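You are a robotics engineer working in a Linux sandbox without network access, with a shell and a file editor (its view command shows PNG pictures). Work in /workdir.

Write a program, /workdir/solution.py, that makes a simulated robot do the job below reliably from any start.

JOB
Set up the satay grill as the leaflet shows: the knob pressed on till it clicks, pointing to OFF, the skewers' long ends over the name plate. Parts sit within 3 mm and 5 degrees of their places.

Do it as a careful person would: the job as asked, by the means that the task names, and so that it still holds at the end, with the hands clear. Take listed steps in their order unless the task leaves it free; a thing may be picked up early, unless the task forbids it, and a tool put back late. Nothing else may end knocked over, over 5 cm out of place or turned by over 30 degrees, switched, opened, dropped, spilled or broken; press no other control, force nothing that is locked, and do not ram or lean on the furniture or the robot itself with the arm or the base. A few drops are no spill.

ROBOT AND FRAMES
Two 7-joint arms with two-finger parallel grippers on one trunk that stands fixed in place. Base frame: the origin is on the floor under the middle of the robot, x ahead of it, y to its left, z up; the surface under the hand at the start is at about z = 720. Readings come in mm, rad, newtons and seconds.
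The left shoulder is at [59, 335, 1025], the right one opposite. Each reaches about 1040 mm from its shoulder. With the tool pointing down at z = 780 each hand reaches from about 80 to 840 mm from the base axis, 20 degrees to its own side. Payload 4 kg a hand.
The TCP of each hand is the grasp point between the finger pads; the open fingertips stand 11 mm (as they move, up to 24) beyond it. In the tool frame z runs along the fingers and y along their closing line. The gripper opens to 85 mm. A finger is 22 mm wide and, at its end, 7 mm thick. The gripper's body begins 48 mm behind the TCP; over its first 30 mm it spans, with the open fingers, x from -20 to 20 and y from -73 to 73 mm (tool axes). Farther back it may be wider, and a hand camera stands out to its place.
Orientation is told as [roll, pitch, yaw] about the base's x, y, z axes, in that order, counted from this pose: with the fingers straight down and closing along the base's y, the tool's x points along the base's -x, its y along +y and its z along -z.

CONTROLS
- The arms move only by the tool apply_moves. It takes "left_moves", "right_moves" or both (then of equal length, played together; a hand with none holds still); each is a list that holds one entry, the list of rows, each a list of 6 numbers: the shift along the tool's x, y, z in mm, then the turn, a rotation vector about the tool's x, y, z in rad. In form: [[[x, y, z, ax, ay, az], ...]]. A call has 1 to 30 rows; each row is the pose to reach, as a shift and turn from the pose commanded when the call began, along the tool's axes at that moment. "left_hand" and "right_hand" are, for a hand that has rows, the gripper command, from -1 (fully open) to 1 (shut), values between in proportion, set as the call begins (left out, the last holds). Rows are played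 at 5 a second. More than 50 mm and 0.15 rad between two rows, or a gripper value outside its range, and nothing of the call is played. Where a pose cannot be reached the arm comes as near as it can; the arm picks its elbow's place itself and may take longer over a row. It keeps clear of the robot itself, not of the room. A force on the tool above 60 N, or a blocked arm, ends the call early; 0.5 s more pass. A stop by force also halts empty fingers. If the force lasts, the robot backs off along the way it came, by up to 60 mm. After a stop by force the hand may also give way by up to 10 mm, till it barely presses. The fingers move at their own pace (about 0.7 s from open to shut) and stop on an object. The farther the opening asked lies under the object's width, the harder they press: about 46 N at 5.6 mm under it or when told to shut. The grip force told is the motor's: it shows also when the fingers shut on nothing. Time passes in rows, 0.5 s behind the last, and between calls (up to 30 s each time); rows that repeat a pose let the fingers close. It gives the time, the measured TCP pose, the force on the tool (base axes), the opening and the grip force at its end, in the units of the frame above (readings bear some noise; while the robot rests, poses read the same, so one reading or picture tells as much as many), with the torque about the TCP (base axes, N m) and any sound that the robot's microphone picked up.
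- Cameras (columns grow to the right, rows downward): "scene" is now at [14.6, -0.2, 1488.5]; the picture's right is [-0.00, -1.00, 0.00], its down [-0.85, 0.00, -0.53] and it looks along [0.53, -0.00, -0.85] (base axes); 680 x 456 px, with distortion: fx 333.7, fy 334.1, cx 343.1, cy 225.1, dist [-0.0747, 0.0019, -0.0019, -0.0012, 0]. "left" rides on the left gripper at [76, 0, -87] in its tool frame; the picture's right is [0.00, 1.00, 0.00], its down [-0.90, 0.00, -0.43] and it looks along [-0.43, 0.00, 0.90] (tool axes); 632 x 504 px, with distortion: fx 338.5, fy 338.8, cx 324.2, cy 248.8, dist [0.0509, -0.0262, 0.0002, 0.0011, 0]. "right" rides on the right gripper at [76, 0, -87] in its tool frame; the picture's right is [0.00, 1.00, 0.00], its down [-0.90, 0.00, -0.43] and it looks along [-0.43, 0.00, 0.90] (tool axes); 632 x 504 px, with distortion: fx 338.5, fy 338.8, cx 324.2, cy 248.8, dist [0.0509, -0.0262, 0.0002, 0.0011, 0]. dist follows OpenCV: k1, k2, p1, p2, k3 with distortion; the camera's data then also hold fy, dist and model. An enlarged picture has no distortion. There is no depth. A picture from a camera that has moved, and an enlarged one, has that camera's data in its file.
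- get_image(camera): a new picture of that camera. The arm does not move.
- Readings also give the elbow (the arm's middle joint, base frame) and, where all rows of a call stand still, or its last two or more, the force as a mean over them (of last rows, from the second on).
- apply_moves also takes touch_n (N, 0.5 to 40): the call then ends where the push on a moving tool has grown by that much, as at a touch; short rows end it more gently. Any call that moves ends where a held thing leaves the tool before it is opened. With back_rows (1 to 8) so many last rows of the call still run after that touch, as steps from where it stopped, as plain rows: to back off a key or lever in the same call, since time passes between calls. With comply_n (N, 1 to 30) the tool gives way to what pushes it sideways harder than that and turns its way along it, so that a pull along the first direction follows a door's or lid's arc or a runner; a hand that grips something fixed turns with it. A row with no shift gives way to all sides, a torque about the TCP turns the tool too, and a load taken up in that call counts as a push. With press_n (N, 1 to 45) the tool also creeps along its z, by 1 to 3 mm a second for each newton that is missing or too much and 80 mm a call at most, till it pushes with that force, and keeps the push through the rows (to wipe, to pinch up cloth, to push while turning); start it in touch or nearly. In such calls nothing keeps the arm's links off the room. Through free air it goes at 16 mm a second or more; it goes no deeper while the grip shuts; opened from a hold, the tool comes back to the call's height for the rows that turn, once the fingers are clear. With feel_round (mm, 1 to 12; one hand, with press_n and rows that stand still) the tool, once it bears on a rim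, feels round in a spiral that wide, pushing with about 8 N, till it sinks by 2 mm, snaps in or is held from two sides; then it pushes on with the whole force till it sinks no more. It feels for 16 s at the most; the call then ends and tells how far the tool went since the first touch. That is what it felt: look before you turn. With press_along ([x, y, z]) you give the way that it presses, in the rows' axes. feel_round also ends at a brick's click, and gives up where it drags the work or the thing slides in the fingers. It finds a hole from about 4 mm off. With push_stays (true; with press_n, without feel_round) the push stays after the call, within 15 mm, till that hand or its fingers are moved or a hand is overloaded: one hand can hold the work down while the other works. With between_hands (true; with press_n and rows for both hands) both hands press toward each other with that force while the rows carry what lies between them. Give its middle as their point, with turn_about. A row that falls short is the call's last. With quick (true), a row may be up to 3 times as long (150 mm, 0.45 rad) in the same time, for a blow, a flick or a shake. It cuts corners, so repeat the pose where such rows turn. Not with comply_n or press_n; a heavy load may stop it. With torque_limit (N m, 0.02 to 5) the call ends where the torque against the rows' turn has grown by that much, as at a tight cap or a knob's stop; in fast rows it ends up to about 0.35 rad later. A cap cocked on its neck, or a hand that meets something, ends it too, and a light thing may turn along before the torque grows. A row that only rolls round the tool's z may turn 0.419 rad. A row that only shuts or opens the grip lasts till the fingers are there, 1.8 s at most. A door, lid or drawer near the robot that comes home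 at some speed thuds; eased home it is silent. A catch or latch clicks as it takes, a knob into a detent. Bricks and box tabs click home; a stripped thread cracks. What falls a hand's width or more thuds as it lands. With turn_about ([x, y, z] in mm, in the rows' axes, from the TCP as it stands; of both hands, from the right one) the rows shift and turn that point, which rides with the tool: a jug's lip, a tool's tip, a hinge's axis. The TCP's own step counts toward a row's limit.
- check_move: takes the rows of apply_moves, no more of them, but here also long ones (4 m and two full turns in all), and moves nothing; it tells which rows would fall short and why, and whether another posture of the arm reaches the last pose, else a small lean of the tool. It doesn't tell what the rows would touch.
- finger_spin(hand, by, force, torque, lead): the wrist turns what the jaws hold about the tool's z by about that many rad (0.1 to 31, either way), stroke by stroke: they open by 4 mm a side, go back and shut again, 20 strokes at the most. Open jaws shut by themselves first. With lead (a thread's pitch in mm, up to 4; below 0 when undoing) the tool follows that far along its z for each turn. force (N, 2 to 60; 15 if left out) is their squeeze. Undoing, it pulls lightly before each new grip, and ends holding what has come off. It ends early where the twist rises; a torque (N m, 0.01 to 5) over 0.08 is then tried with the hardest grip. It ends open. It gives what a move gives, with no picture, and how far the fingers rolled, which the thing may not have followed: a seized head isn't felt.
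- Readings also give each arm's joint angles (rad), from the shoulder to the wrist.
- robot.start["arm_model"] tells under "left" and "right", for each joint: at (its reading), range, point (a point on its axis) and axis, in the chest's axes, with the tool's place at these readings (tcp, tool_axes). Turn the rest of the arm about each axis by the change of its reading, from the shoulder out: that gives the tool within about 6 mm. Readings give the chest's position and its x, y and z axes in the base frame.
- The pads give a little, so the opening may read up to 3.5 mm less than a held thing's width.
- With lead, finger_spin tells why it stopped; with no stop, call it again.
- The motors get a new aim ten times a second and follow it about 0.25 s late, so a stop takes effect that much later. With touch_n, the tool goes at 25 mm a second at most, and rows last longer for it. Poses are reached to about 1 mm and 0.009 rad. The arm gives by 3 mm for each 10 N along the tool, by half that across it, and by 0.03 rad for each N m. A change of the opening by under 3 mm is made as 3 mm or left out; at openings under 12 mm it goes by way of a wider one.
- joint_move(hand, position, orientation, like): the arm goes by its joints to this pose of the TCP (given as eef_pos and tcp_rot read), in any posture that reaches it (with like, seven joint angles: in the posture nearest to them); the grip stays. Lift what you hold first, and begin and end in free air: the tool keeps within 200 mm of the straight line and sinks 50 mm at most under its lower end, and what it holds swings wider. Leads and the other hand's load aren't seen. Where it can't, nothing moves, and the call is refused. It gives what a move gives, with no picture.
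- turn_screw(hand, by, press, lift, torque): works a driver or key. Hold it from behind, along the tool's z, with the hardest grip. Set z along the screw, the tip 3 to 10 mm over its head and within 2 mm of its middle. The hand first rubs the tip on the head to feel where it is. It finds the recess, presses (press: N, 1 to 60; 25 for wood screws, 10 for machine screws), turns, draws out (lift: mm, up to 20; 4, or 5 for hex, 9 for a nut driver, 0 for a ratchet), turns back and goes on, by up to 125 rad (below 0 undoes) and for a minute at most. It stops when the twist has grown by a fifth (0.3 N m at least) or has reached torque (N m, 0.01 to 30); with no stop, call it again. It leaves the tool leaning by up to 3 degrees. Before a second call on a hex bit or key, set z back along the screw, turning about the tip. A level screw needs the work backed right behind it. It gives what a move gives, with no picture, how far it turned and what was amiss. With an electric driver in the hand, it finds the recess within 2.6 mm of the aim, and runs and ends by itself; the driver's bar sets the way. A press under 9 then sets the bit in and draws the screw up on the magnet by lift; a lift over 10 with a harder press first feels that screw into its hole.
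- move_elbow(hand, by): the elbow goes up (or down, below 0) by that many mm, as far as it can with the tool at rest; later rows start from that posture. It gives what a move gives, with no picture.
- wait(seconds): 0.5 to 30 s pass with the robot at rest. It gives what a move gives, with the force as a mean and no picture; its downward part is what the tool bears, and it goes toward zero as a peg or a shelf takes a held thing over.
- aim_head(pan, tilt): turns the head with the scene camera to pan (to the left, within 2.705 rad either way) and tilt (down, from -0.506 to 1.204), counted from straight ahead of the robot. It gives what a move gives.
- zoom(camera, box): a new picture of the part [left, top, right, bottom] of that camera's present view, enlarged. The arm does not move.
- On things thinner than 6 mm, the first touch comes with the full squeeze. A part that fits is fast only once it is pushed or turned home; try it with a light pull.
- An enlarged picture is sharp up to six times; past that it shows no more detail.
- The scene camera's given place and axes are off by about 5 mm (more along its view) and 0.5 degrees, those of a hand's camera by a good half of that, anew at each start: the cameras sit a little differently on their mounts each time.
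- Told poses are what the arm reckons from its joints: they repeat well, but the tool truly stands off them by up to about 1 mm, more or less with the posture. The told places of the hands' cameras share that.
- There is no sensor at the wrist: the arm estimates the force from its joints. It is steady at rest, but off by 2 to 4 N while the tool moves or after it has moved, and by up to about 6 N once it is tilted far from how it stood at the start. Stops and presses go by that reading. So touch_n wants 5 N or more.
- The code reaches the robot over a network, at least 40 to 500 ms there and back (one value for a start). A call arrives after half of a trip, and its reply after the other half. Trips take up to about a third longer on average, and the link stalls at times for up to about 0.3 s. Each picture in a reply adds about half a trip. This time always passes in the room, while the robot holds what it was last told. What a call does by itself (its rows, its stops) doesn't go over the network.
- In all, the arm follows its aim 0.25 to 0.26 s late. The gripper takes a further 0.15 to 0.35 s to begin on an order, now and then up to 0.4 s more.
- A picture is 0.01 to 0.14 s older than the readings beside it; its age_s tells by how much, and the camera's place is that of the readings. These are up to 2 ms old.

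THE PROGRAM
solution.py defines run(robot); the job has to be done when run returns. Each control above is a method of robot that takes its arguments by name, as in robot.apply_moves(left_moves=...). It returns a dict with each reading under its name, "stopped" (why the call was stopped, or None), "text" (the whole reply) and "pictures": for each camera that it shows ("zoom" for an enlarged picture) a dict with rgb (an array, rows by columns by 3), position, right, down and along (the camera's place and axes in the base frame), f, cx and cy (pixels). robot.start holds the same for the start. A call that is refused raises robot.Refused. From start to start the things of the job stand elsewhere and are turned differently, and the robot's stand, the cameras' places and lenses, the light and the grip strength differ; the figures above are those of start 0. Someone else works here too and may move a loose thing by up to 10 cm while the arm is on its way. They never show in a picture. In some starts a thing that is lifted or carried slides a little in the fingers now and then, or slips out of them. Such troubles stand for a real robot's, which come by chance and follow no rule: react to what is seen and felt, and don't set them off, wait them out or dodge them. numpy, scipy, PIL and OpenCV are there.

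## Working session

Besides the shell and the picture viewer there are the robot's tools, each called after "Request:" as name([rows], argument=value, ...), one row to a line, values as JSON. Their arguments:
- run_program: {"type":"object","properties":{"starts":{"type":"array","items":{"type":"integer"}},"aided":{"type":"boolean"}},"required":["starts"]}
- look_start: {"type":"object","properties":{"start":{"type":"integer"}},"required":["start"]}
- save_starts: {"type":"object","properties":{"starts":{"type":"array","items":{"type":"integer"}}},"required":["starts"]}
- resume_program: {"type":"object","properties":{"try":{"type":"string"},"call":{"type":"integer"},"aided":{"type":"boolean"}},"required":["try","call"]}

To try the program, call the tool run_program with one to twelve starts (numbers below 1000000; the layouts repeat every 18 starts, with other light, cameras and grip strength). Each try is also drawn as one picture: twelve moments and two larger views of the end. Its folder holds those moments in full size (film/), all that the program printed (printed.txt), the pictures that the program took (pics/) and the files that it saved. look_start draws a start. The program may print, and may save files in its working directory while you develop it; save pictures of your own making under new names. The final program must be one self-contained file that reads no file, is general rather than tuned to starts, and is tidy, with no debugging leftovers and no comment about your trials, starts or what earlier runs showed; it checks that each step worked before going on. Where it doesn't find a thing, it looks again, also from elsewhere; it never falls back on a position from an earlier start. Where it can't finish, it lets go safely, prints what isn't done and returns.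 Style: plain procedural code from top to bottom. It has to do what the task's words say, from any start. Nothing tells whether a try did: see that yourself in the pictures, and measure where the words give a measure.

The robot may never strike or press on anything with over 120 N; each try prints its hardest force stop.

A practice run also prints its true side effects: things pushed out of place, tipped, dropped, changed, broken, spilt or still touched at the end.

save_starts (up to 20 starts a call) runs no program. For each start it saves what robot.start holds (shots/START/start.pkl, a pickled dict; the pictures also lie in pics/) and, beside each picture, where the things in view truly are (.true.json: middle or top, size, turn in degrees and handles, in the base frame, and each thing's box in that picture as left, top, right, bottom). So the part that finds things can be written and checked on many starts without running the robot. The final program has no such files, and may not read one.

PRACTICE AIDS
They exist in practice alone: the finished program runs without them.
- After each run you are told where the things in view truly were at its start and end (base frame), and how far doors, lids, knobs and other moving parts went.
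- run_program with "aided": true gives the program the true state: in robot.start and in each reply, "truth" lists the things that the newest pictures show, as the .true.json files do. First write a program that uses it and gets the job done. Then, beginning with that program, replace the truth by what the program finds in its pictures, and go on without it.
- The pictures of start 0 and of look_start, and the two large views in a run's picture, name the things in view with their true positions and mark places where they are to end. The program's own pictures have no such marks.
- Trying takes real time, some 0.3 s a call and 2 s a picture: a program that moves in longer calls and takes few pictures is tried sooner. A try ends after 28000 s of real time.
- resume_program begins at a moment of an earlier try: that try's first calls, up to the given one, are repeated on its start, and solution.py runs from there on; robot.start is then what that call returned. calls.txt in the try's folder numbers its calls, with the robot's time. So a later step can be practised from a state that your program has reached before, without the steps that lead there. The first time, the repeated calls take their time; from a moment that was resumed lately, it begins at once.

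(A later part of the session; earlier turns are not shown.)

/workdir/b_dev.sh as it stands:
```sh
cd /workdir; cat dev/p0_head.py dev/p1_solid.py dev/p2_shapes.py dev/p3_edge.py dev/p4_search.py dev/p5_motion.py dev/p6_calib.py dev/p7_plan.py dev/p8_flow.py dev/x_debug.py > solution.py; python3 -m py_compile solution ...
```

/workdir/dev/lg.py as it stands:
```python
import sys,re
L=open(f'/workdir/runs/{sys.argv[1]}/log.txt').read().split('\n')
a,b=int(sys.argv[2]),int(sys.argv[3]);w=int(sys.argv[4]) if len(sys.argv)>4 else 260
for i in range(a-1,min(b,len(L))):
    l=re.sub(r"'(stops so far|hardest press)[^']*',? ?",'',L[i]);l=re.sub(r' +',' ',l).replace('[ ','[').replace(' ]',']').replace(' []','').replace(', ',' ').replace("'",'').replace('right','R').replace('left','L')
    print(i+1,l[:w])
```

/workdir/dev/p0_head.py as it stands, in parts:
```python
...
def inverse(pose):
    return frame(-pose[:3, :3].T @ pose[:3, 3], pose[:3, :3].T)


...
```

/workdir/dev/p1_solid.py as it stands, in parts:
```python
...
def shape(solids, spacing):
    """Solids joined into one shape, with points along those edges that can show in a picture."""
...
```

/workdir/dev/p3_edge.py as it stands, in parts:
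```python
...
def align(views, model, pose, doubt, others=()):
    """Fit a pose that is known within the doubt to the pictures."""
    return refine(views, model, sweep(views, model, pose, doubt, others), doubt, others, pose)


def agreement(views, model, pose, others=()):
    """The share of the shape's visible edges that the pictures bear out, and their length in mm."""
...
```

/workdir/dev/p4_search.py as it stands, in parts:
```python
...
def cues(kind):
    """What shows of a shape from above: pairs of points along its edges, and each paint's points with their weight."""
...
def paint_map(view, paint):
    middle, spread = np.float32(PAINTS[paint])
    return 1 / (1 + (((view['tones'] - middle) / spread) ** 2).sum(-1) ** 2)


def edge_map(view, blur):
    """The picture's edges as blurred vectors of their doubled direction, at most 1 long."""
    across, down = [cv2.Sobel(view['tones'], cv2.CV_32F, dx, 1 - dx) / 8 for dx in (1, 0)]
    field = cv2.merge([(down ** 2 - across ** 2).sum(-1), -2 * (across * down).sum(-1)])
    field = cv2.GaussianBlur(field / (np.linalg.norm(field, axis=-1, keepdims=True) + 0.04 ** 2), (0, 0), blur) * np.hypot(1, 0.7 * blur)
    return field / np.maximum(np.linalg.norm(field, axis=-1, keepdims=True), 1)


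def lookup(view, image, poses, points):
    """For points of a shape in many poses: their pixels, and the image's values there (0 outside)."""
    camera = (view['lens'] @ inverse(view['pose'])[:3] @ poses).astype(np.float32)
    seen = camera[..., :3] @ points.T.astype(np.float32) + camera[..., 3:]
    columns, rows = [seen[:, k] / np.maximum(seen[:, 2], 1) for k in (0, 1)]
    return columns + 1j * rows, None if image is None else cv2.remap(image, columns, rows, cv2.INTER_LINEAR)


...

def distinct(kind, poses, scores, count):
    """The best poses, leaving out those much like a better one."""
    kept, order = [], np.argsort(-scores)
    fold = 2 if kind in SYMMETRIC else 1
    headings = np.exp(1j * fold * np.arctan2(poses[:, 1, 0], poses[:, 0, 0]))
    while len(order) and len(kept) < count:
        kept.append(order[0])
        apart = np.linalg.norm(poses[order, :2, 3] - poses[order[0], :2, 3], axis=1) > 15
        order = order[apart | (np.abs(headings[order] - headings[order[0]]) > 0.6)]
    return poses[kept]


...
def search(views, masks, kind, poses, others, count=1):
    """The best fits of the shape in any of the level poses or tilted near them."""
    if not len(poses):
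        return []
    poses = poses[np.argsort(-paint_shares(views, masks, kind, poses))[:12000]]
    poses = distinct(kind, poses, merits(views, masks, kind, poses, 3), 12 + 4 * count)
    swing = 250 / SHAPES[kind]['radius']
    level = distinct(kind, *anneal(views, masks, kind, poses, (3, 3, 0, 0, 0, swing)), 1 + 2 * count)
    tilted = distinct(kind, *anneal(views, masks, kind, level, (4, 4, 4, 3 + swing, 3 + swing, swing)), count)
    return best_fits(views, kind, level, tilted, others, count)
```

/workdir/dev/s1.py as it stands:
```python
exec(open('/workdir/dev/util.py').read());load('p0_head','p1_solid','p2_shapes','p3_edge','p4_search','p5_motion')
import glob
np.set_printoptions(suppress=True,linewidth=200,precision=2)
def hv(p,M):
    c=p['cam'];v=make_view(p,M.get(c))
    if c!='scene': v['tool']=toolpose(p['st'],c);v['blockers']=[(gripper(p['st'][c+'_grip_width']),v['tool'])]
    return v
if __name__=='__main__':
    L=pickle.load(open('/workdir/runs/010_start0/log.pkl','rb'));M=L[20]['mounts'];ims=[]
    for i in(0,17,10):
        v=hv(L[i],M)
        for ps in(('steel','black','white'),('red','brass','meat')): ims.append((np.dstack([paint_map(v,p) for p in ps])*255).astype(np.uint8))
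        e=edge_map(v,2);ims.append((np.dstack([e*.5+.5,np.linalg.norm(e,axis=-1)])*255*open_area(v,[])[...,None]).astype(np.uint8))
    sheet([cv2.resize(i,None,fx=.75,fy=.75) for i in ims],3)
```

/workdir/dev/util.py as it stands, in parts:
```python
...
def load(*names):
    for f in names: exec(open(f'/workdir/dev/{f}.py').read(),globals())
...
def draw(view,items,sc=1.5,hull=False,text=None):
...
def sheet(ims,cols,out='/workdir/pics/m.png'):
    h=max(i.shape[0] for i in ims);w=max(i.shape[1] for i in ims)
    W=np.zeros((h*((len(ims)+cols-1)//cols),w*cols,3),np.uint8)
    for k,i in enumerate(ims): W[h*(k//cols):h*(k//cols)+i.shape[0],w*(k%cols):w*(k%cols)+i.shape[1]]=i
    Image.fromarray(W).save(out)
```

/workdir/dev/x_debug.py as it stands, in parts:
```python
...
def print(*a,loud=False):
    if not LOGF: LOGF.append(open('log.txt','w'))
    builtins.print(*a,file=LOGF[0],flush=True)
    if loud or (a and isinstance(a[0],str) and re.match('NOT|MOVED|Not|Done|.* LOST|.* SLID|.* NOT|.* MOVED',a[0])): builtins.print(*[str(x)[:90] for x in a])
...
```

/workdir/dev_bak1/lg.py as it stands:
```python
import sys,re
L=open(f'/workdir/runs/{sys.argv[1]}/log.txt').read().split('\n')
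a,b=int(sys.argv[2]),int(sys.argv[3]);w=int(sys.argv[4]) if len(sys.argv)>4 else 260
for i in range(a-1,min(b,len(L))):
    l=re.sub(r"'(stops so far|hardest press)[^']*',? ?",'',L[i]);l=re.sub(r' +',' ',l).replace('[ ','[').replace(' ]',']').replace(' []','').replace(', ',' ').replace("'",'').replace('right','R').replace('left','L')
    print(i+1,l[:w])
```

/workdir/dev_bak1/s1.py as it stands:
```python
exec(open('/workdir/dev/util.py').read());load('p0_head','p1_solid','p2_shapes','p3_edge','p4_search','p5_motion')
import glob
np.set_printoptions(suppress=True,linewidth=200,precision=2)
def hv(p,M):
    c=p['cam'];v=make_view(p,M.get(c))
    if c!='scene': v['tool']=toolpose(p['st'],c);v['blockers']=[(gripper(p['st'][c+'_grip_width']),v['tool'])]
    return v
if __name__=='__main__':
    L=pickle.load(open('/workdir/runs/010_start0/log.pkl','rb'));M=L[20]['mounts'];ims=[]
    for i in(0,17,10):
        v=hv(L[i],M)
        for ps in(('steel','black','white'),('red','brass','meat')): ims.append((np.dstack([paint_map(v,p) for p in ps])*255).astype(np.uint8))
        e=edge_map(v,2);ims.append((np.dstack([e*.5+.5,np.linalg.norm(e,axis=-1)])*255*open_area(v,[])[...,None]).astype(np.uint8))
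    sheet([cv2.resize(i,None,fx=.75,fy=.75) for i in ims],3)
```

```bash
cd /workdir; python3 - <<'E'
s=open('dev/p4_search.py').read()
a=s.index('def lookup(');b=s.index('def distinct(')
s=s[:a]+'''def pixels_of(view, poses, points):
    """The pixels of a shape's points in many poses, as complex numbers."""
    camera = (view['lens'] @ inverse(view['pose'])[:3] @ poses).astype(np.float32)
    seen = camera[..., :3] @ points.T.astype(np.float32) + camera[..., 3:]
    return (seen[:, 0] + 1j * seen[:, 1]) / np.maximum(seen[:, 2], 1)


def values_at(image, pixels):
    return cv2.remap(image, pixels.real.copy(), pixels.imag.copy(), cv2.INTER_LINEAR)


def batches(poses):
    return np.array_split(poses, 1 + len(poses) // 4000)


def paint_shares(views, masks, kind, poses):
    """For many poses: how well the pictures show the shape's paints where they should be."""
    total = weights = 0
    for paint, (points, weight) in cues(kind)[1].items():
        sums = 0
        for view, mask in zip(views, masks):
            image = cv2.merge([paint_map(view, paint) * mask, mask])
            sums += np.concatenate([values_at(image, pixels_of(view, some, points)).mean(1) for some in batches(poses)])
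        total, weights = total + weight * np.log(0.1 + 0.9 * (sums[:, 0] + 0.05) / np.maximum(sums[:, 1] + 0.1, 0.6)), weights + weight
    return np.exp(total / weights)


def edge_shares(views, masks, kind, poses, blur, stride=1):
    """For many poses: how well the pictures show the shape's edges, within a blur in mm."""
    sums = 0
    for view, mask in zip(views, masks):
        scale = view['lens'][0, 0] / np.linalg.norm(poses[:, :3, 3] - view['pose'][:3, 3], axis=1).mean()
        image, found = np.dstack([edge_map(view, max(blur * scale, 0.7)) * mask[..., None], mask]), []
        for some in batches(poses):
            pixels, beside = [pixels_of(view, some, points[::stride]) for points in cues(kind)[0]]
            values, doubled = values_at(image, pixels), (beside - pixels) ** 2
            along = np.maximum(values[..., 0] * doubled.real + values[..., 1] * doubled.imag, 0) / (np.abs(doubled) + 1e-9)
            found.append(np.c_[along.mean(1), values[..., 2].mean(1)])
        sums += np.concatenate(found)
    return sums[:, 0] / np.maximum(sums[:, 1], 0.6)


def merits(views, masks, kind, poses, blur, stride=1):
    return (0.2 + edge_shares(views, masks, kind, poses, blur, stride)) * paint_shares(views, masks, kind, poses)


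'''+s[b:]
s=s.replace("poses = poses[np.argsort(-paint_shares(views, masks, kind, poses))[:12000]]","poses = poses[np.argsort(-merits(views, masks, kind, poses, 3.5, 5))[:6000]]")
open('dev/p4_search.py','w').write(s)
E
export OMP_NUM_THREADS=1 OPENBLAS_NUM_THREADS=1; (python3 dev/s6.py 0 > /tmp/a.txt 2>&1 & python3 dev/s6.py 1 > /tmp/b.txt 2>&1; wait); cat /tmp/a.txt /tmp/b.txt | grep -v spot
```

```text
    s0.85:2/0 s0.85:2/0 s0.84:2/0 s0.82:2/0 s0.77:1/0 s0.69:3/0 l0.85:2/0 b0.35:1/0 t0.60:1/0 t0.55:0/0 t0.55:2/7 r0.50:1/0 r0.45:1/0 k0.53:12/56 34 s 361 MB
    s0.81:1/0 s0.81:1/0 s0.78:1/0 s0.70:1/0 s0.62:3/0 s0.60:3/0 l0.56:3/2 b0.37:1/1 t0.69:1/0 t0.63:1/0 t0.53:1/0 r0.42:1/0 r0.40:1/0 k0.42:1/3 26 s 377 MB
    s0.85:1/0 s0.85:1/0 s0.81:1/0 s0.79:1/0 s0.74:1/0 s0.74:1/0 l0.83:1/0 b0.45:1/0 t0.72:1/0 t0.65:1/0 t0.55:1/0 r0.47:1/0 r0.46:1/0 k0.54:1/0 26 s 388 MB
    s0.71:1/0 s0.71:1/0 s0.69:1/0 s0.67:1/0 s0.64:1/0 s0.61:1/0 l0.86:1/0 b0.45:2/0 t0.73:1/0 t0.60:1/1 t0.53:1/0 r0.48:1/0 r0.45:1/0 k0.53:1/1 30 s 435 MB
    s0.79:1/0 s0.76:0/0 s0.76:0/0 s0.74:1/0 s0.70:1/0 s0.62:5/0 l0.81:2/1 b0.40:1/0 t0.64:1/0 t0.61:1/0 t0.55:1/0 r0.42:1/0 r0.39:1/0 k0.47:1/1 29 s 344 MB
    s0.66:2/0 s0.64:2/0 s0.64:1/0 s0.63:2/0 s0.62:2/0 s0.60:2/0 l0.82:2/0 b0.43:1/0 t0.73:1/0 t0.70:1/0 t0.58:1/0 r0.46:1/0 r0.44:1/0 k0.46:2/1 26 s 372 MB
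    s0.81:2/0 s0.79:2/0 s0.79:2/0 s0.77:2/0 s0.74:2/0 s0.72:2/0 l0.80:3/0 b0.33:2/1 t0.68:2/0 t0.64:2/0 t0.52:2/0 r0.45:1/0 r0.42:1/0 k0.48:1/0 26 s 392 MB
    s0.86:1/0 s0.84:1/0 s0.84:1/0 s0.79:1/0 s0.74:1/0 s0.70:1/12 l0.82:2/0 b0.46:1/0 t0.71:1/0 t0.65:1/0 t0.54:1/0 r0.48:1/0 r0.46:1/0 k0.42:12/52 31 s 392 MB
```

```bash
cd /workdir; sh b_dev.sh
```

```text
(no output)
```

Request:
run_program(starts=[18,25,24,14], aided=true)

```text
start 18: the program ran to its end; ended at 853 s after 387 calls; force stops 0; side effects: none; picture: runs/012_start18/film.png
truly, at the start (base frame, mm): drip liner middle [581.0, -442.0, 744.0], turned 168.0 degrees; burner tube middle [389.0, 30.0, 756.0], turned -90.0 degrees; flame tent middle [400.0, -271.0, 751.0], turned 77.0 degrees; flame tent middle [535.0, -301.0, 751.0], turned 0.0 degrees; flame tent middle [645.0, -301.0, 751.0], turned 0.0 degrees; notched rail middle [476.0, 20.0, 748.0], turned -90.0 degrees; notched rail middle [433.0, 20.0, 748.0], turned -90.0 degrees; satay skewer middle [410.0, 300.0, 748.0], turned 0.0 degrees; satay skewer middle [460.0, 300.0, 748.0], turned 0.0 degrees; satay skewer middle [510.0, 300.0, 748.0], turned 0.0 degrees; satay skewer middle [560.0, 300.0, 748.0], turned 0.0 degrees; satay skewer middle [610.0, 300.0, 748.0], turned 0.0 degrees; satay skewer middle [660.0, 300.0, 748.0], turned 0.0 degrees; grill knob middle [356.0, -143.0, 742.0], turned 113.0 degrees; grill body middle [585.0, -44.0, 784.0], turned -90.0 degrees; leaf platter middle [535.0, 301.0, 737.0], turned -90.0 degrees
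truly, at the end (base frame, mm): drip liner middle [584.0, -5.0, 764.0], turned -90.0 degrees; burner tube middle [585.0, -6.0, 782.0], turned -90.0 degrees; flame tent middle [585.0, 78.0, 809.0], turned 90.0 degrees; flame tent middle [585.0, -6.0, 809.0], turned 90.0 degrees; flame tent middle [585.0, -89.0, 809.0], turned 90.0 degrees; notched rail middle [524.0, -5.0, 833.0], turned -90.0 degrees; notched rail middle [647.0, -5.0, 833.0], turned -90.0 degrees; satay skewer middle [566.0, -100.0, 838.0], turned -90.0 degrees; satay skewer middle [565.0, -62.0, 838.0], turned -90.0 degrees; satay skewer middle [564.0, -25.0, 837.0], turned -90.0 degrees; satay skewer middle [565.0, 14.0, 838.0], turned -90.0 degrees; satay skewer middle [565.0, 52.0, 838.0], turned -90.0 degrees; satay skewer middle [566.0, 90.0, 838.0], turned -90.0 degrees; grill knob middle [525.0, -177.0, 829.0], turned -90.0 degrees; leaf platter middle [535.0, 301.0, 737.0], turned -90.0 degrees; grill body middle [585.0, -44.0, 784.0], turned -90.0 degrees
tent SLID 36 [-0.15  0.06 -4.21] [-0.02 -0.03 -0.02]
Done: the grill is set up as the leaflet shows.

start 25: the program ran to its end; ended at 1051 s after 397 calls; force stops 0; side effects: none; picture: runs/012_start25/film.png
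truly, at the start (base frame, mm): drip liner middle [585.0, -425.0, 744.0], turned 0.0 degrees; burner tube middle [439.0, 30.0, 756.0], turned -90.0 degrees; flame tent middle [475.0, -301.0, 751.0], turned 0.0 degrees; flame tent middle [585.0, -301.0, 751.0], turned 0.0 degrees; flame tent middle [695.0, -301.0, 751.0], turned 0.0 degrees; notched rail middle [526.0, 20.0, 748.0], turned -90.0 degrees; notched rail middle [483.0, 20.0, 748.0], turned -90.0 degrees; satay skewer middle [460.0, 300.0, 748.0], turned 0.0 degrees; satay skewer middle [510.0, 300.0, 748.0], turned 0.0 degrees; satay skewer middle [560.0, 300.0, 748.0], turned 0.0 degrees; satay skewer middle [610.0, 300.0, 748.0], turned 0.0 degrees; satay skewer middle [660.0, 300.0, 748.0], turned 0.0 degrees; satay skewer middle [710.0, 300.0, 748.0], turned 0.0 degrees; grill knob middle [406.0, -196.0, 742.0], turned -87.0 degrees; grill body middle [635.0, -44.0, 784.0], turned -90.0 degrees; grill board middle [585.0, -30.0, 739.0], turned -90.0 degrees
truly, at the end (base frame, mm): drip liner middle [635.0, -5.0, 764.0], turned 90.0 degrees; burner tube middle [635.0, -6.0, 782.0], turned -90.0 degrees; flame tent middle [636.0, 79.0, 809.0], turned 90.0 degrees; flame tent middle [636.0, -6.0, 809.0], turned 90.0 degrees; flame tent middle [636.0, -90.0, 809.0], turned 90.0 degrees; notched rail middle [573.0, -6.0, 833.0], turned -90.0 degrees; notched rail middle [697.0, -6.0, 833.0], turned -90.0 degrees; satay skewer middle [615.0, -101.0, 837.0], turned -90.0 degrees; satay skewer middle [616.0, -64.0, 837.0], turned -90.0 degrees; satay skewer middle [616.0, -26.0, 837.0], turned -90.0 degrees; satay skewer middle [617.0, 14.0, 837.0], turned -90.0 degrees; satay skewer middle [617.0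, 52.0, 838.0], turned -90.0 degrees; satay skewer middle [619.0, 90.0, 837.0], turned -89.0 degrees; grill knob middle [575.0, -177.0, 829.0], turned -90.0 degrees; leaf platter middle [585.0, 301.0, 737.0], turned -90.0 degrees; grill body middle [635.0, -44.0, 784.0], turned -90.0 degrees
skewer NOT lifted #79
Done: the grill is set up as the leaflet shows.

start 24: the program ran to its end; ended at 964 s after 430 calls; force stops 0; side effects: none; picture: runs/012_start24/film.png
truly, at the start (base frame, mm): drip liner middle [612.0, -443.0, 744.0], turned -173.0 degrees; burner tube middle [489.0, 30.0, 756.0], turned -90.0 degrees; flame tent middle [525.0, -301.0, 751.0], turned 0.0 degrees; flame tent middle [635.0, -269.0, 751.0], turned -89.0 degrees; flame tent middle [745.0, -301.0, 751.0], turned 0.0 degrees; notched rail middle [576.0, 20.0, 748.0], turned -90.0 degrees; notched rail middle [533.0, 20.0, 748.0], turned -90.0 degrees; satay skewer middle [510.0, 300.0, 748.0], turned 0.0 degrees; satay skewer middle [560.0, 300.0, 748.0], turned 0.0 degrees; satay skewer middle [610.0, 300.0, 748.0], turned 0.0 degrees; satay skewer middle [660.0, 300.0, 748.0], turned 0.0 degrees; satay skewer middle [710.0, 300.0, 748.0], turned 0.0 degrees; satay skewer middle [760.0, 300.0, 748.0], turned 0.0 degrees; grill knob middle [500.0, -157.0, 749.0], turned -21.0 degrees; grill body middle [685.0, -44.0, 784.0], turned -90.0 degrees; grill board middle [635.0, -30.0, 739.0], turned -90.0 degrees
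truly, at the end (base frame, mm): drip liner middle [685.0, -5.0, 764.0], turned -90.0 degrees; burner tube middle [685.0, -6.0, 782.0], turned -90.0 degrees; flame tent middle [685.0, 79.0, 809.0], turned 90.0 degrees; flame tent middle [684.0, -5.0, 809.0], turned -90.0 degrees; flame tent middle [685.0, -89.0, 809.0], turned 90.0 degrees; notched rail middle [623.0, -5.0, 833.0], turned -90.0 degrees; notched rail middle [746.0, -6.0, 833.0], turned -90.0 degrees; satay skewer middle [665.0, -101.0, 838.0], turned -91.0 degrees; satay skewer middle [665.0, -62.0, 838.0], turned -90.0 degrees; satay skewer middle [665.0, -24.0, 837.0], turned -91.0 degrees; satay skewer middle [666.0, 14.0, 837.0], turned -90.0 degrees; satay skewer middle [666.0, 51.0, 838.0], turned -90.0 degrees; satay skewer middle [666.0, 90.0, 838.0], turned -90.0 degrees; grill knob middle [625.0, -177.0, 829.0], turned -90.0 degrees; leaf platter middle [635.0, 301.0, 737.0], turned -90.0 degrees
skewer NOT gripped #58 [-0.15307524  0.20045936 -0.17533444]
skewer NOT gripped #60 [ 0.458194   -0.30409664 -0.23612018]
skewer NOT gripped #65 [-0.32190937 -0.10871716 -0.49046478]
skewer NOT gripped #72 [-0.33831813  0.0327776   0.41533215]
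skewer NOT gripped #79 [-0.11226307  0.03405926  0.2133078 ]
skewer NOT gripped #86 [0.21257081 0.446818   0.2044784 ]
Done: the grill is set up as the leaflet shows.

start 14: the program ran to its end; ended at 796 s after 341 calls; force stops 0; side effects: none; picture: runs/012_start14/film.png
truly, at the start (base frame, mm): drip liner middle [512.0, -476.0, 743.0], turned 7.0 degrees; burner tube middle [339.0, 30.0, 756.0], turned -90.0 degrees; flame tent middle [375.0, -301.0, 751.0], turned 0.0 degrees; flame tent middle [485.0, -301.0, 751.0], turned 0.0 degrees; flame tent middle [595.0, -301.0, 751.0], turned 0.0 degrees; notched rail middle [426.0, 20.0, 748.0], turned -90.0 degrees; notched rail middle [383.0, 20.0, 748.0], turned -90.0 degrees; satay skewer middle [360.0, 300.0, 748.0], turned 0.0 degrees; satay skewer middle [410.0, 300.0, 748.0], turned 0.0 degrees; satay skewer middle [460.0, 300.0, 748.0], turned 0.0 degrees; satay skewer middle [510.0, 300.0, 748.0], turned 0.0 degrees; satay skewer middle [560.0, 300.0, 748.0], turned 0.0 degrees; satay skewer middle [610.0, 300.0, 748.0], turned 0.0 degrees; grill knob middle [330.0, -173.0, 749.0], turned 159.0 degrees; grill body middle [535.0, -44.0, 784.0], turned -90.0 degrees; leaf platter middle [485.0, 301.0, 737.0], turned -90.0 degrees
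truly, at the end (base frame, mm): drip liner middle [535.0, -5.0, 764.0], turned 90.0 degrees; burner tube middle [535.0, -4.0, 782.0], turned -90.0 degrees; flame tent middle [535.0, 79.0, 809.0], turned 90.0 degrees; flame tent middle [535.0, -5.0, 809.0], turned 90.0 degrees; flame tent middle [534.0, -89.0, 809.0], turned 90.0 degrees; notched rail middle [473.0, -4.0, 833.0], turned -90.0 degrees; notched rail middle [596.0, -5.0, 833.0], turned -90.0 degrees; satay skewer middle [515.0, -99.0, 838.0], turned -90.0 degrees; satay skewer middle [515.0, -62.0, 837.0], turned -90.0 degrees; satay skewer middle [515.0, -23.0, 837.0], turned -90.0 degrees; satay skewer middle [514.0, 15.0, 837.0], turned -90.0 degrees; satay skewer middle [515.0, 52.0, 837.0], turned -90.0 degrees; satay skewer middle [514.0, 90.0, 838.0], turned -90.0 degrees; grill knob middle [474.0, -176.0, 829.0], turned -90.0 degrees; leaf platter middle [485.0, 301.0, 737.0], turned -90.0 degrees; grill body middle [535.0, -44.0, 784.0], turned -90.0 degrees
tent SLID 41 [-0.13 -0.21 -4.06] [-0.01  0.76  0.01]
knob MOVED or unsure 53 0.66 [61.2  75.65  0.1 ] [-0.03 -0.37 -1.89]
skewer MOVED or unsure 85 0.74 [-0.58  4.23 -7.44] [2.2  0.28 0.04]
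Done: the grill is set up as the leaflet shows.
```

```bash
cd /workdir; n=$(grep -n "NOT gripped #58" runs/012_start24/log.txt | cut -d: -f1); python3 dev/lg.py 012_start24 $((n-5)) $((n+1)) 230; grep -h "left_hand': 1.0" runs/012_start*/log.txt | sed 's/.* w \([0-9.]* [0-9.]*\) .*/\1;/' | tr '\n' ' '; echo; n=$(grep -n "NOT lifted" runs/012_start25/log.txt | cut -d: -f1); python3 dev/lg.py 012_start25 $((n-7)) $((n+6)) 230
```

```text
308  [556.2] L n=6 {touch_n: 12} pos [509.5 238.0 793.9] rot [-0.002 0.0 -1.579] F [0.1 -1.6 1.8] w 14.4 0.1 elb 222.9 q [0.43 0.7 0.34 1.8 -0.35 0.7 -1.45] 
309  [557.5] L n=3 {touch_n: 12} pos [510.8 238.0 795.1] rot [-0.002 0.0 -1.579] F [-0.6 -1.2 0.4] w 14.4 0.0 elb 222.9 q [0.43 0.7 0.35 1.8 -0.34 0.7 -1.45] 
310  [560.0] L n=9 {touch_n: 9} pos [511.0 237.7 770.8] rot [-0.002 0.0 -1.579] F [1.4 -0.7 2.0] w 14.4 0.1 elb 220.0 q [0.41 0.74 0.32 1.81 -0.37 0.65 -1.44] 
311  [562.0] L n=5 {L_hand: 1.0} pos [511.0 237.7 771.1] rot [-0.002 0.0 -1.579] F [1.4 -0.9 2.4] w 0.0 29.5 elb 221.0 q [0.41 0.74 0.32 1.81 -0.37 0.65 -1.44] 
312  [564.3] L n=5 {L_hand: 0.66} pos [511.0 237.7 771.1] rot [-0.002 0.0 -1.579] F [1.4 -0.7 2.0] w 14.8 0.1 elb 220.0 q [0.41 0.74 0.32 1.81 -0.37 0.65 -1.44] 
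313 skewer NOT gripped #58 [-0.15307524 0.20045936 -0.17533444]
314  [567.1] L n=10 {touch_n: 15} pos [510.9 238.1 812.6] rot [-0.002 0.0 -1.579] F [0.9 -0.7 -1.5] w 14.8 0.0 elb 224.1 q [0.44 0.67 0.36 1.79 -0.33 0.75 -1.46] 
2.8 50.4; 2.8 50.6; 2.8 50.5; 2.8 50.7; 2.8 50.2; 2.8 50.8; 2.8 38.2; 2.8 38.3; 2.8 38.4; 2.8 37.4; 2.8 38.2; 2.8 38.0; 2.8 38.3; 0.0 29.5; 0.0 29.8; 2.8 34.3; 0.0 29.7; 2.8 34.2; 0.0 29.9; 2.8 33.8; 0.0 30.0; 2.8 34.0; 0.0 30.1; 2.4 33.4; 2.8 34.7; 2.8 33.6; 2.6 48.8; 2.6 48.9; 2.6 49.2; 2.6 48.4; 2.6 49.0; 2.6 48.9; 2.6 48.7; 2.6 48.6; 
400  [834.3] L n=6 {L_hand: 0.66} pos [659.3 237.1 811.0] rot [-0.002 0.002 -1.567] F [0.5 2.2 -1.2] w 14.5 0.0 elb 228.1 q [0.32 0.94 0.35 1.18 -0.32 1.08 -1.52] 
401 skewer hover #79 [-0. -0.13 0.02] [0. -0.01 0.06] 0.74 0.99 est-truth [0.1 0.8 1.2] truth [660.0 300.0 748.0] 0.0 0
402  [837.3] L n=6 {touch_n: 12} pos [659.4 237.4 793.4] rot [-0.002 0.002 -1.567] F [0.6 0.7 0.7] w 14.5 0.1 elb 227.1 q [0.32 0.96 0.35 1.2 -0.33 1.04 -1.52] 
403  [838.9] L n=3 {touch_n: 12} pos [660.5 237.1 793.5] rot [-0.002 0.002 -1.567] F [0.6 0.8 -0.1] w 14.5 0.1 elb 227.1 q [0.32 0.96 0.35 1.19 -0.33 1.04 -1.52] 
404  [841.6] L n=9 {touch_n: 9} pos [661.0 237.3 769.0] rot [-0.002 0.002 -1.567] F [-1.1 1.0 -1.2] w 14.5 0.0 elb 226.2 q [0.31 1. 0.34 1.2 -0.34 1. -1.51] 
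405  [844.2] L n=5 {L_hand: 1.0} pos [660.5 237.3 769.4] rot [-0.002 0.002 -1.567] F [-1.1 1.6 -0.5] w 2.6 49.0 elb 226.1 q [0.31 1. 0.34 1.21 -0.34 1. -1.51] 
406  [845.7] L n=11 {touch_n: 12} pos [660.8 237.7 783.5] rot [-0.002 0.002 -1.567] F [-0.6 1.5 -0.9] w 0.0 43.9 elb 226.8 q [0.32 0.98 0.35 1.2 -0.33 1.02 -1.51] [stopped in row 4 (L hand): the held thing L the tool; the commanded po
407 skewer NOT lifted #79
408  [848.3] L n=5 {L_hand: 0.71} pos [660.8 237.7 783.5] rot [-0.002 0.002 -1.567] F [-0.6 1.5 -0.9] w 12.9 0.2 elb 226.8 q [0.32 0.98 0.35 1.2 -0.33 1.02 -1.51] 
409  [851.5] L n=10 {touch_n: 15} pos [661.2 237.9 825.9] rot [-0.002 0.002 -1.567] F [-0.7 0.5 -0.2] w 12.9 0.0 elb 229.9 q [0.32 0.92 0.36 1.16 -0.32 1.11 -1.52] 
410  [855.1] L n=6 {L_hand: -1.0} pos [660.4 315.9 846.2] rot [0.0 0.002 -1.567] F [-0.2 0.8 -0.8] w 85.1 0.1 elb 272.1 q [0.2 0.88 0.36 1.18 -0.3 1.13 -1.4] 
411 skewer found #80 0.72 [1.75 -1.76 4.15] [0.11 -0.14 0.68] est-truth [0. -1.5 -0.9] truth [659.0 301.0 748.0] 1.0 0
412 == skewer located #80 [-21.39 -267.28 -88.85] [0.02 -0.02 91.2] cpu 145.5
413 skewer plan #80 (np.float64(6.1) [660. 235.83 767.25] [-0.02 -0.02 -89.1] 14.5)
```

```bash
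cd /workdir; grep -E "^(== )?skewer (found|hover|held|down|located|final|plan|grill)" runs/012_start25/log.txt | tail -34 | sed 's/  */ /g; s/\[ /[/g; s/ \]/]/g; s/skewer //; s/truth \[.*//' | cut -c1-170
```

```text
grill #88 [0.2 0.55 -0.] [-0.01 0. 0.28] [0.62 749.61]
down #88 [-0.3 0.93 3.6] [0.16 0.39 -0.21]
held #89 [0.01 -0.03 0.01] [0. -0.01 0.03] [0.44] est-
grill #89 [-0.65 0.64 0.1] [-0. -0. 0.17] [0.6 747.55]
down #89 [-0.7 0.74 3.58] [-0.29 0.48 -0.06]
held #90 [0.02 -0.06 0.01] [-0. -0.01 -0.01] [0.44] est-
grill #90 [-0.65 0.6 0.19] [-0.01 -0.01 0.19] [0.61 745.87]
down #90 [-0.76 0.27 3.17] [0.11 0.24 -0.09]
held #91 [0.02 0.21 0.02] [0. -0.01 0.01] [0.44] est-
grill #91 [-0.66 0.55 0.17] [-0.01 -0.01 0.25] [0.63 742.88]
down #91 [-0.01 0.43 3.14] [0.11 0.11 -0.14]
found #92 0.63 [1.4 -1.25 0.01] [-0.11 -0.24 0.58] est-
== located #92 [-72.83 -229.11 -89.03] [0.01 -0.01 90.71] cpu 156.0
plan #92 (np.float64(6.0), '[710.73 235.38 767.05] [-0.01 -0.01 -89.59]', 14.5)
hover #93 [-0.28 -0.12 -0.14] [-0. 0.05 -0.02] 0.67 1.07 est-
held #94 [0.01 0.34 -0.01] [0. 0. -0.56] [0.46] est-
held #95 [0.06 -0.26 0.06] [0. -0.05 0.05] [0.42] est-
grill #95 [0.35 0.47 -0.01] [-0.01 -0. 0.29] [0.62 740.63]
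down #95 [-0.79 0.09 0.84] [0.1 -0.05 0.11]
found #96 0.51 [-0.98 0.01 -0.02] [-0.01 -0.01 0.6] est-
== located #96 [-0.85 -0.48 -0.05] [-0. -0.01 0.89] cpu 158.7
grill #96 [0.62 0.33 -0.15] [-0.01 -0. 0.29] [0.69 1392.86]
== final #97 [0.14 1.41 1.36] [0. -0.01 -0.09] cpu 163.3
grill #97 [-0.51 -0.01 1.2] [-0.01 0. 0.26] [0.5 3604.27]
== final #97 [0.47 2.04 0.49] [-0.01 0. 0.38] cpu 165.0
grill #97 [-0.52 -0.02 1.16] [-0.01 0. 0.25] [0.49 3604.27]
== final #97 [0.46 1.26 0.54] [-0. -0. 0.8] cpu 166.6
grill #97 [-0.52 -0.02 1.18] [-0.01 0. 0.26] [0.5 3601.28]
== final #97 [-0.07 -0.96 -0.04] [0. -0.01 0.78] cpu 168.0
grill #97 [-0.51 -0.04 1.17] [-0.01 0. 0.26] [0.49 3604.27]
== final #97 [-0.11 -0.95 0.36] [0. -0.01 0.5] cpu 169.2
grill #97 [-0.5 -0.02 1.2] [-0.01 0. 0.26] [0.5 3613.23]
== final #97 [-1.24 -1.64 0.02] [0. -0.01 0.85] cpu 173.1
grill #97 [-0.5 -0.02 1.2] [-0.01 0. 0.26] [0.5 3601.28]
```

```bash
cd /workdir; grep -h "^ cal" runs/012_start*/log.txt | sed 's/  */ /g' | cut -c1-120; for s in 18 24 25 14; do grep -E "^skewer (found|hover)|survey.* skewer" runs/012_start$s/log.txt | grep "748.0\]" | sed 's/  */ /g; s/\[ /[/g; s/ \]/]/g' | sed -E 's/^(skewer | )(.)[a-z]* .*est-truth (\[[^]]*\]).*/\2\3/' | tr '\n' ' ' | cut -c1-620; echo; done
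```

```text
 cal #5 left [535. -4.4 734.8] yaw 0.05 tilt 0.0 [-1.57 2.53 -2.77] [-0.23 0.15 -0.03]
 cal #12 right [534.6 -4.6 735.3] yaw -0.11 tilt 0.0 [-0.4 1.58 -3.29] [-0.05 0.08 0.08]
 cal #5 left [585.3 -4.5 735. ] yaw 0.02 tilt 0.0 [-1.88 2.09 -2.65] [-0.02 0.04 0.1 ]
 cal #12 right [585.1 -4.9 735.2] yaw -0.17 tilt 0.0 [ 0.16 -1.59 0.5 ] [ 0.04 0.03 -0.01]
 cal #5 left [685.5 -5.9 737.4] yaw -0.33 tilt 0.0 [ 1.43 -1.02 2.78] [ 0.22 -0.07 0.03]
 cal #12 right [685. -4.9 736.4] yaw -0.12 tilt 0.0 [-0.05 1.76 1.52] [ 0.01 0.08 -0.03]
 cal #5 left [635.4 -5.4 736.1] yaw -0.05 tilt 0.0 [-0.25 -0.94 3.05] [ 0.23 -0.08 0.02]
 cal #12 right [635.6 -5.3 734. ] yaw -0.30 tilt 0.0 [-0.38 -0.47 -2.17] [-0.03 -0.31 0.15]
s[0.5 0.8 -0.1] s[0.1 0.5 -0.1] s[-0.1 0.9 -0.1] s[0. 0.9 -0.2] s[0.2 0.9 -0.1] s[-0.2 1.2 -0.1] f[0.2 1. 0.] h[0.2 0.3 0.3] f[0.1 1.3 0.2] h[0.3 0.7 0.4] f[-0. 1. -0.1] h[0.3 0.5 0.] f[0.4 0.8 -0.] h[0.3 0.3 0.2] f[0.2 1.1 0.] h[0.2 0.7 0.2] f[-0. 1.3 -0.1] h[0.3 0.6 0.1] 

s[0.8 -0.1 2.5] s[0.9 0.4 2.5] s[0.6 0.8 2.2] s[0.8 -0.5 2.6] s[0.8 -0.8 2.1] s[0.9 -0.2 2.8] f[1. 1.3 2.4] h[1.2 1.5 2.5] f[0.3 1.7 2.6] h[0.6 2. 2.6] f[0.8 -0.1 1.6] h[1. 0.3 1.7] f[0.5 0.1 1.8] h[0.9 0.5 1.9] f[0.8 0.9 2.] h[1. 1.2 2.] f[1. 1.4 2.6] h[1.3 1.6 2.7] f[1.1 1. 1.7] h[1.7 1. 1.8] f[0.9 1.6 2.8] h[1.4 1.9 2.9] f[0.3 0.2 1.7] h[0.8 0.5 1.7] f[1. 1.2 2.6] h[1.2 1.6 2.6] f[0.6 0.7 1.7] h[0.8 0.8 1.8] f[1. 1. 2.6] h[1.1 1.4 2.6] f[0.6 0.7 2.2] h[1.4 1.2 2.3] 

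s[0.2 0.4 1.3] s[-0.1 0.2 1.3] s[0. 0.1 1.3] s[0.1 0.3 1.3] s[0.2 0.7 1.2] s[0.1 0.6 1.5] f[0.4 1.1 1.4] h[-0. 1.5 1.4] f[0.2 1. 1.2] h[0.2 1.1 1.2] f[0.3 0.9 1.2] h[0.1 1.1 1.1] f[0.3 0.9 1.2] h[0.2 1. 1.2] f[0.2 0.8 1.2] h[0.1 0.8 1.2] f[0. -1.5 -0.9] h[-0.3 -1.2 -1.] f[0.2 1. 1.3] h[0.2 1. 1.3] f[0.3 -1. -1.1] h[0.2 -0.7 -1.2] 

s[-3.7 0. 7.8] s[-0.5 -0.2 6.2] s[-2.4 -0.1 6.7] s[-1.3 -0.1 5.8] s[0.2 0.3 1.] s[0.1 -6.8 0.9] f[0.4 0.2 -0.] h[0.4 -0.3 -0.1] f[0.4 0.1 0.] h[0.2 -0.2 0.] f[0.3 -0.1 0.] h[0.3 -0.4 -0.] f[0.2 -0.4 -0.] h[0.3 -0.5 -0.1] f[0.1 -0.3 0.1] h[0.1 -0.5 0.] f[0.2 -0.5 0.1] h[0.3 -0.4 0.] 
```

```bash
cd /workdir; cat > dev/s7.py <<'E'
exec(open('/workdir/dev/s1.py').read().split("if __name__")[0])
ims=[]
for d in sorted(glob.glob('/workdir/runs/01[012]_start*')):
    L=pickle.load(open(d+'/log.pkl','rb'));M=L[20]['mounts'];out=[]
    for hand in('left','right'):
        ids=[i for i,p in enumerate(L[:21]) if p['cam']==hand and p['rgb'].shape[:2]==(504,632)];r=[]
        G=L[ids[5]]['grill']
        for i in ids:
            v=hv(L[i],M);m,T=v['blockers'][0];v['blockers']=[]
            q=align([v],m,T,(.05,1,2.5,.02,.02,.02));r.append((*(inverse(T)@q)[1:3,3],agreement([v],m,q)[0]))
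        if len(ims)<4: ims.append(draw(v,[(m,q)],2)[560:900,200:1100])
        r=np.array(r);out.append(f"{hand[0]} gz {G[2,3]-735:5.1f} mz {M[hand][2,3]:5.1f} finger z {np.median(r[:,1]):5.2f}+-{r[:,1].std():.2f} y {np.median(r[:,0]):5.2f} agr {r[:,2].mean():.2f}")
    print(d[-11:],*out,sep=' | ')
sheet(ims,2)
E
export OMP_NUM_THREADS=1 OPENBLAS_NUM_THREADS=1; python3 dev/s7.py
```

```text
/010_start0 | l gz  -0.3 mz  -0.4 finger z -0.47+-0.33 y -0.50 agr 0.53 | r gz   0.2 mz   0.1 finger z -0.87+-0.21 y -0.06 agr 0.53
010_start13 | l gz   0.4 mz  -3.5 finger z -0.96+-0.50 y  0.37 agr 0.50 | r gz   0.4 mz  -4.8 finger z -0.13+-0.47 y -0.13 agr 0.44
010_start14 | l gz   0.2 mz  -3.1 finger z -0.83+-0.14 y  0.13 agr 0.55 | r gz   0.1 mz  -3.0 finger z -1.30+-0.23 y -0.01 agr 0.56
010_start17 | l gz   0.1 mz   1.2 finger z -0.95+-0.39 y  0.05 agr 0.47 | r gz   0.7 mz   5.6 finger z -2.24+-0.27 y -0.26 agr 0.46
010_start22 | l gz   0.1 mz   0.3 finger z -0.59+-0.26 y -0.10 agr 0.54 | r gz  -0.1 mz  -3.5 finger z  0.28+-0.64 y -0.46 agr 0.41
010_start26 | l gz   0.2 mz  -2.6 finger z -0.09+-0.55 y -0.00 agr 0.41 | r gz   1.2 mz  -3.9 finger z -0.99+-0.49 y -0.24 agr 0.45
/010_start6 | l gz  -0.4 mz  -1.3 finger z -0.14+-0.65 y  0.81 agr 0.44 | r gz   0.4 mz  -3.0 finger z -0.22+-0.58 y  0.04 agr 0.44
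/010_start7 | l gz  -0.2 mz   2.1 finger z  0.44+-0.57 y  0.80 agr 0.42 | r gz   0.4 mz  -2.0 finger z -1.19+-0.26 y  0.56 agr 0.54
011_start18 | l gz  -0.4 mz  -2.3 finger z -0.24+-0.37 y  0.31 agr 0.54 | r gz   0.6 mz   0.0 finger z -1.46+-0.48 y  0.03 agr 0.40
011_start24 | l gz   1.6 mz   3.3 finger z  0.04+-0.63 y  0.56 agr 0.30 | r gz   0.9 mz   2.0 finger z -1.62+-0.20 y -0.09 agr 0.52
011_start25 | l gz   0.8 mz   3.3 finger z -0.52+-0.39 y -0.45 agr 0.36 | r gz  -0.4 mz  -2.8 finger z  0.05+-0.47 y -0.09 agr 0.51
012_start14 | l gz  -0.2 mz  -2.8 finger z -0.52+-0.18 y -0.07 agr 0.54 | r gz   0.3 mz  -3.3 finger z -1.74+-0.54 y -0.33 agr 0.57
012_start18 | l gz  -0.0 mz  -2.6 finger z -0.81+-0.46 y  0.44 agr 0.49 | r gz   0.2 mz   0.5 finger z -1.09+-0.37 y -0.26 agr 0.48
012_start24 | l gz   2.4 mz   2.8 finger z -0.90+-0.45 y  0.24 agr 0.30 | r gz   1.4 mz   1.5 finger z -1.94+-0.48 y  0.23 agr 0.52
012_start25 | l gz   1.1 mz   3.1 finger z -0.67+-0.27 y -0.60 agr 0.35 | r gz  -1.0 mz  -2.2 finger z -0.01+-0.47 y -0.35 agr 0.55
```

View /workdir/pics/m.png

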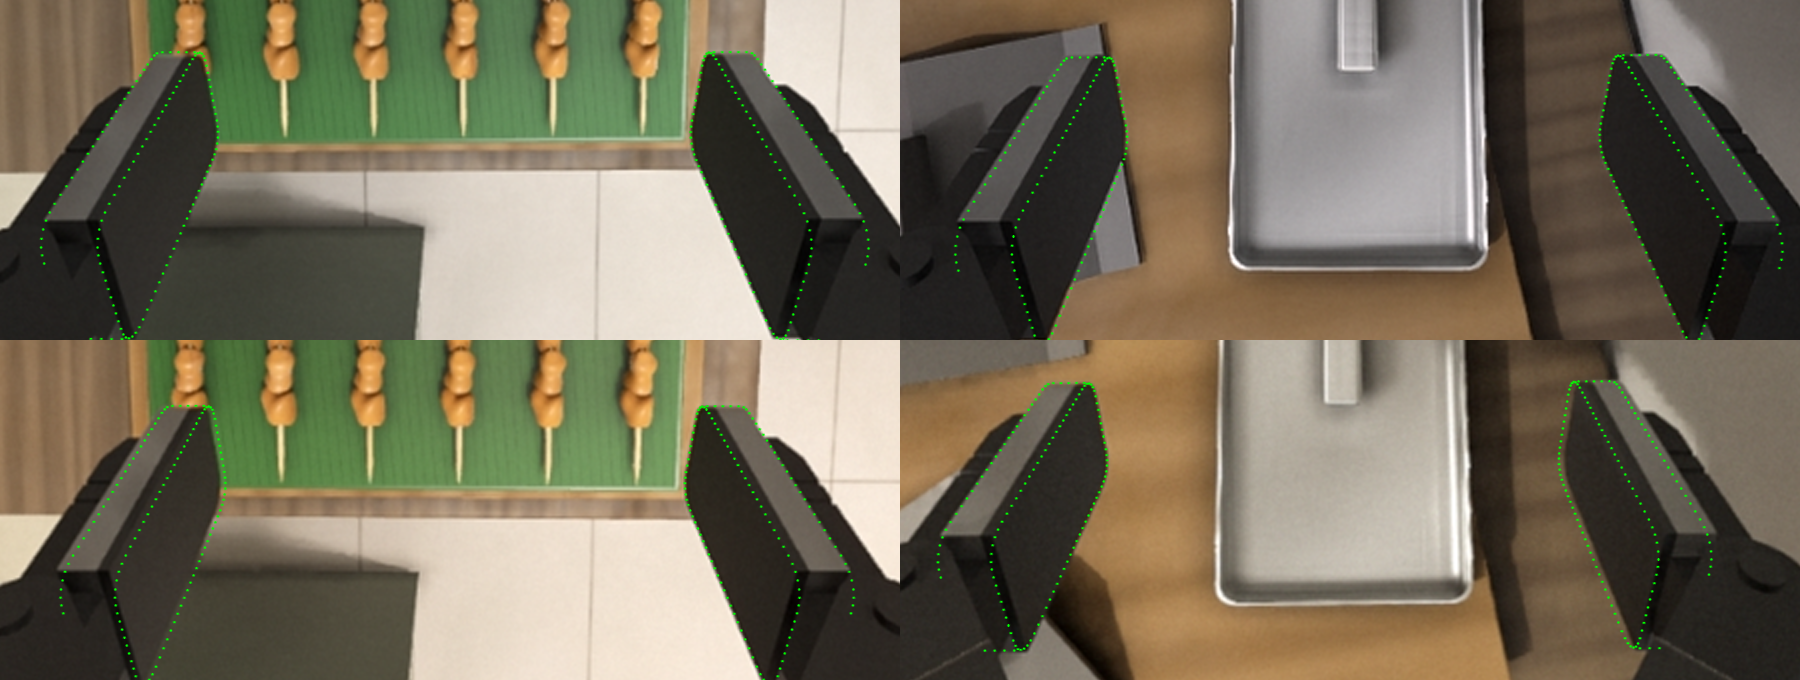

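```bash
cd /workdir; ls start0 start0/pics shots/0 shots/0/pics 2>/dev/null | head -30; python3 - <<'E'
import json,glob
f=glob.glob('/workdir/shots/0/pics/*scene.true.json')[0];d=json.load(open(f));print(type(d), list(d) if isinstance(d,dict) else len(d))
T=d['things'] if isinstance(d,dict) else d
print([t for t in T if 'skewer' in t['name']][0]);print({k:v for k,v in d.items() if k!='things'} if isinstance(d,dict) else '')
E
```

```text
shots/0:
pics
start.pkl

shots/0/pics:
000_left.json
000_left.png
000_left.true.json
000_right.json
000_right.png
000_right.true.json
000_scene.json
000_scene.png
000_scene.true.json

start0:
pics

start0/pics:
000_left.json
000_left.png
000_right.json
000_right.png
000_scene.json
000_scene.png
<class 'dict'> ['time_s', 'things']
{'name': 'satay skewer', 'centre': [410.0, 300.0, 748.0], 'size': [18.0, 191.0, 18.0], 'yaw': 0.0, 'tilt': 0, 'foot_top_z': [739.0, 757.0], 'box': [189, 239, 262, 247]}
{'time_s': 0.0}
```

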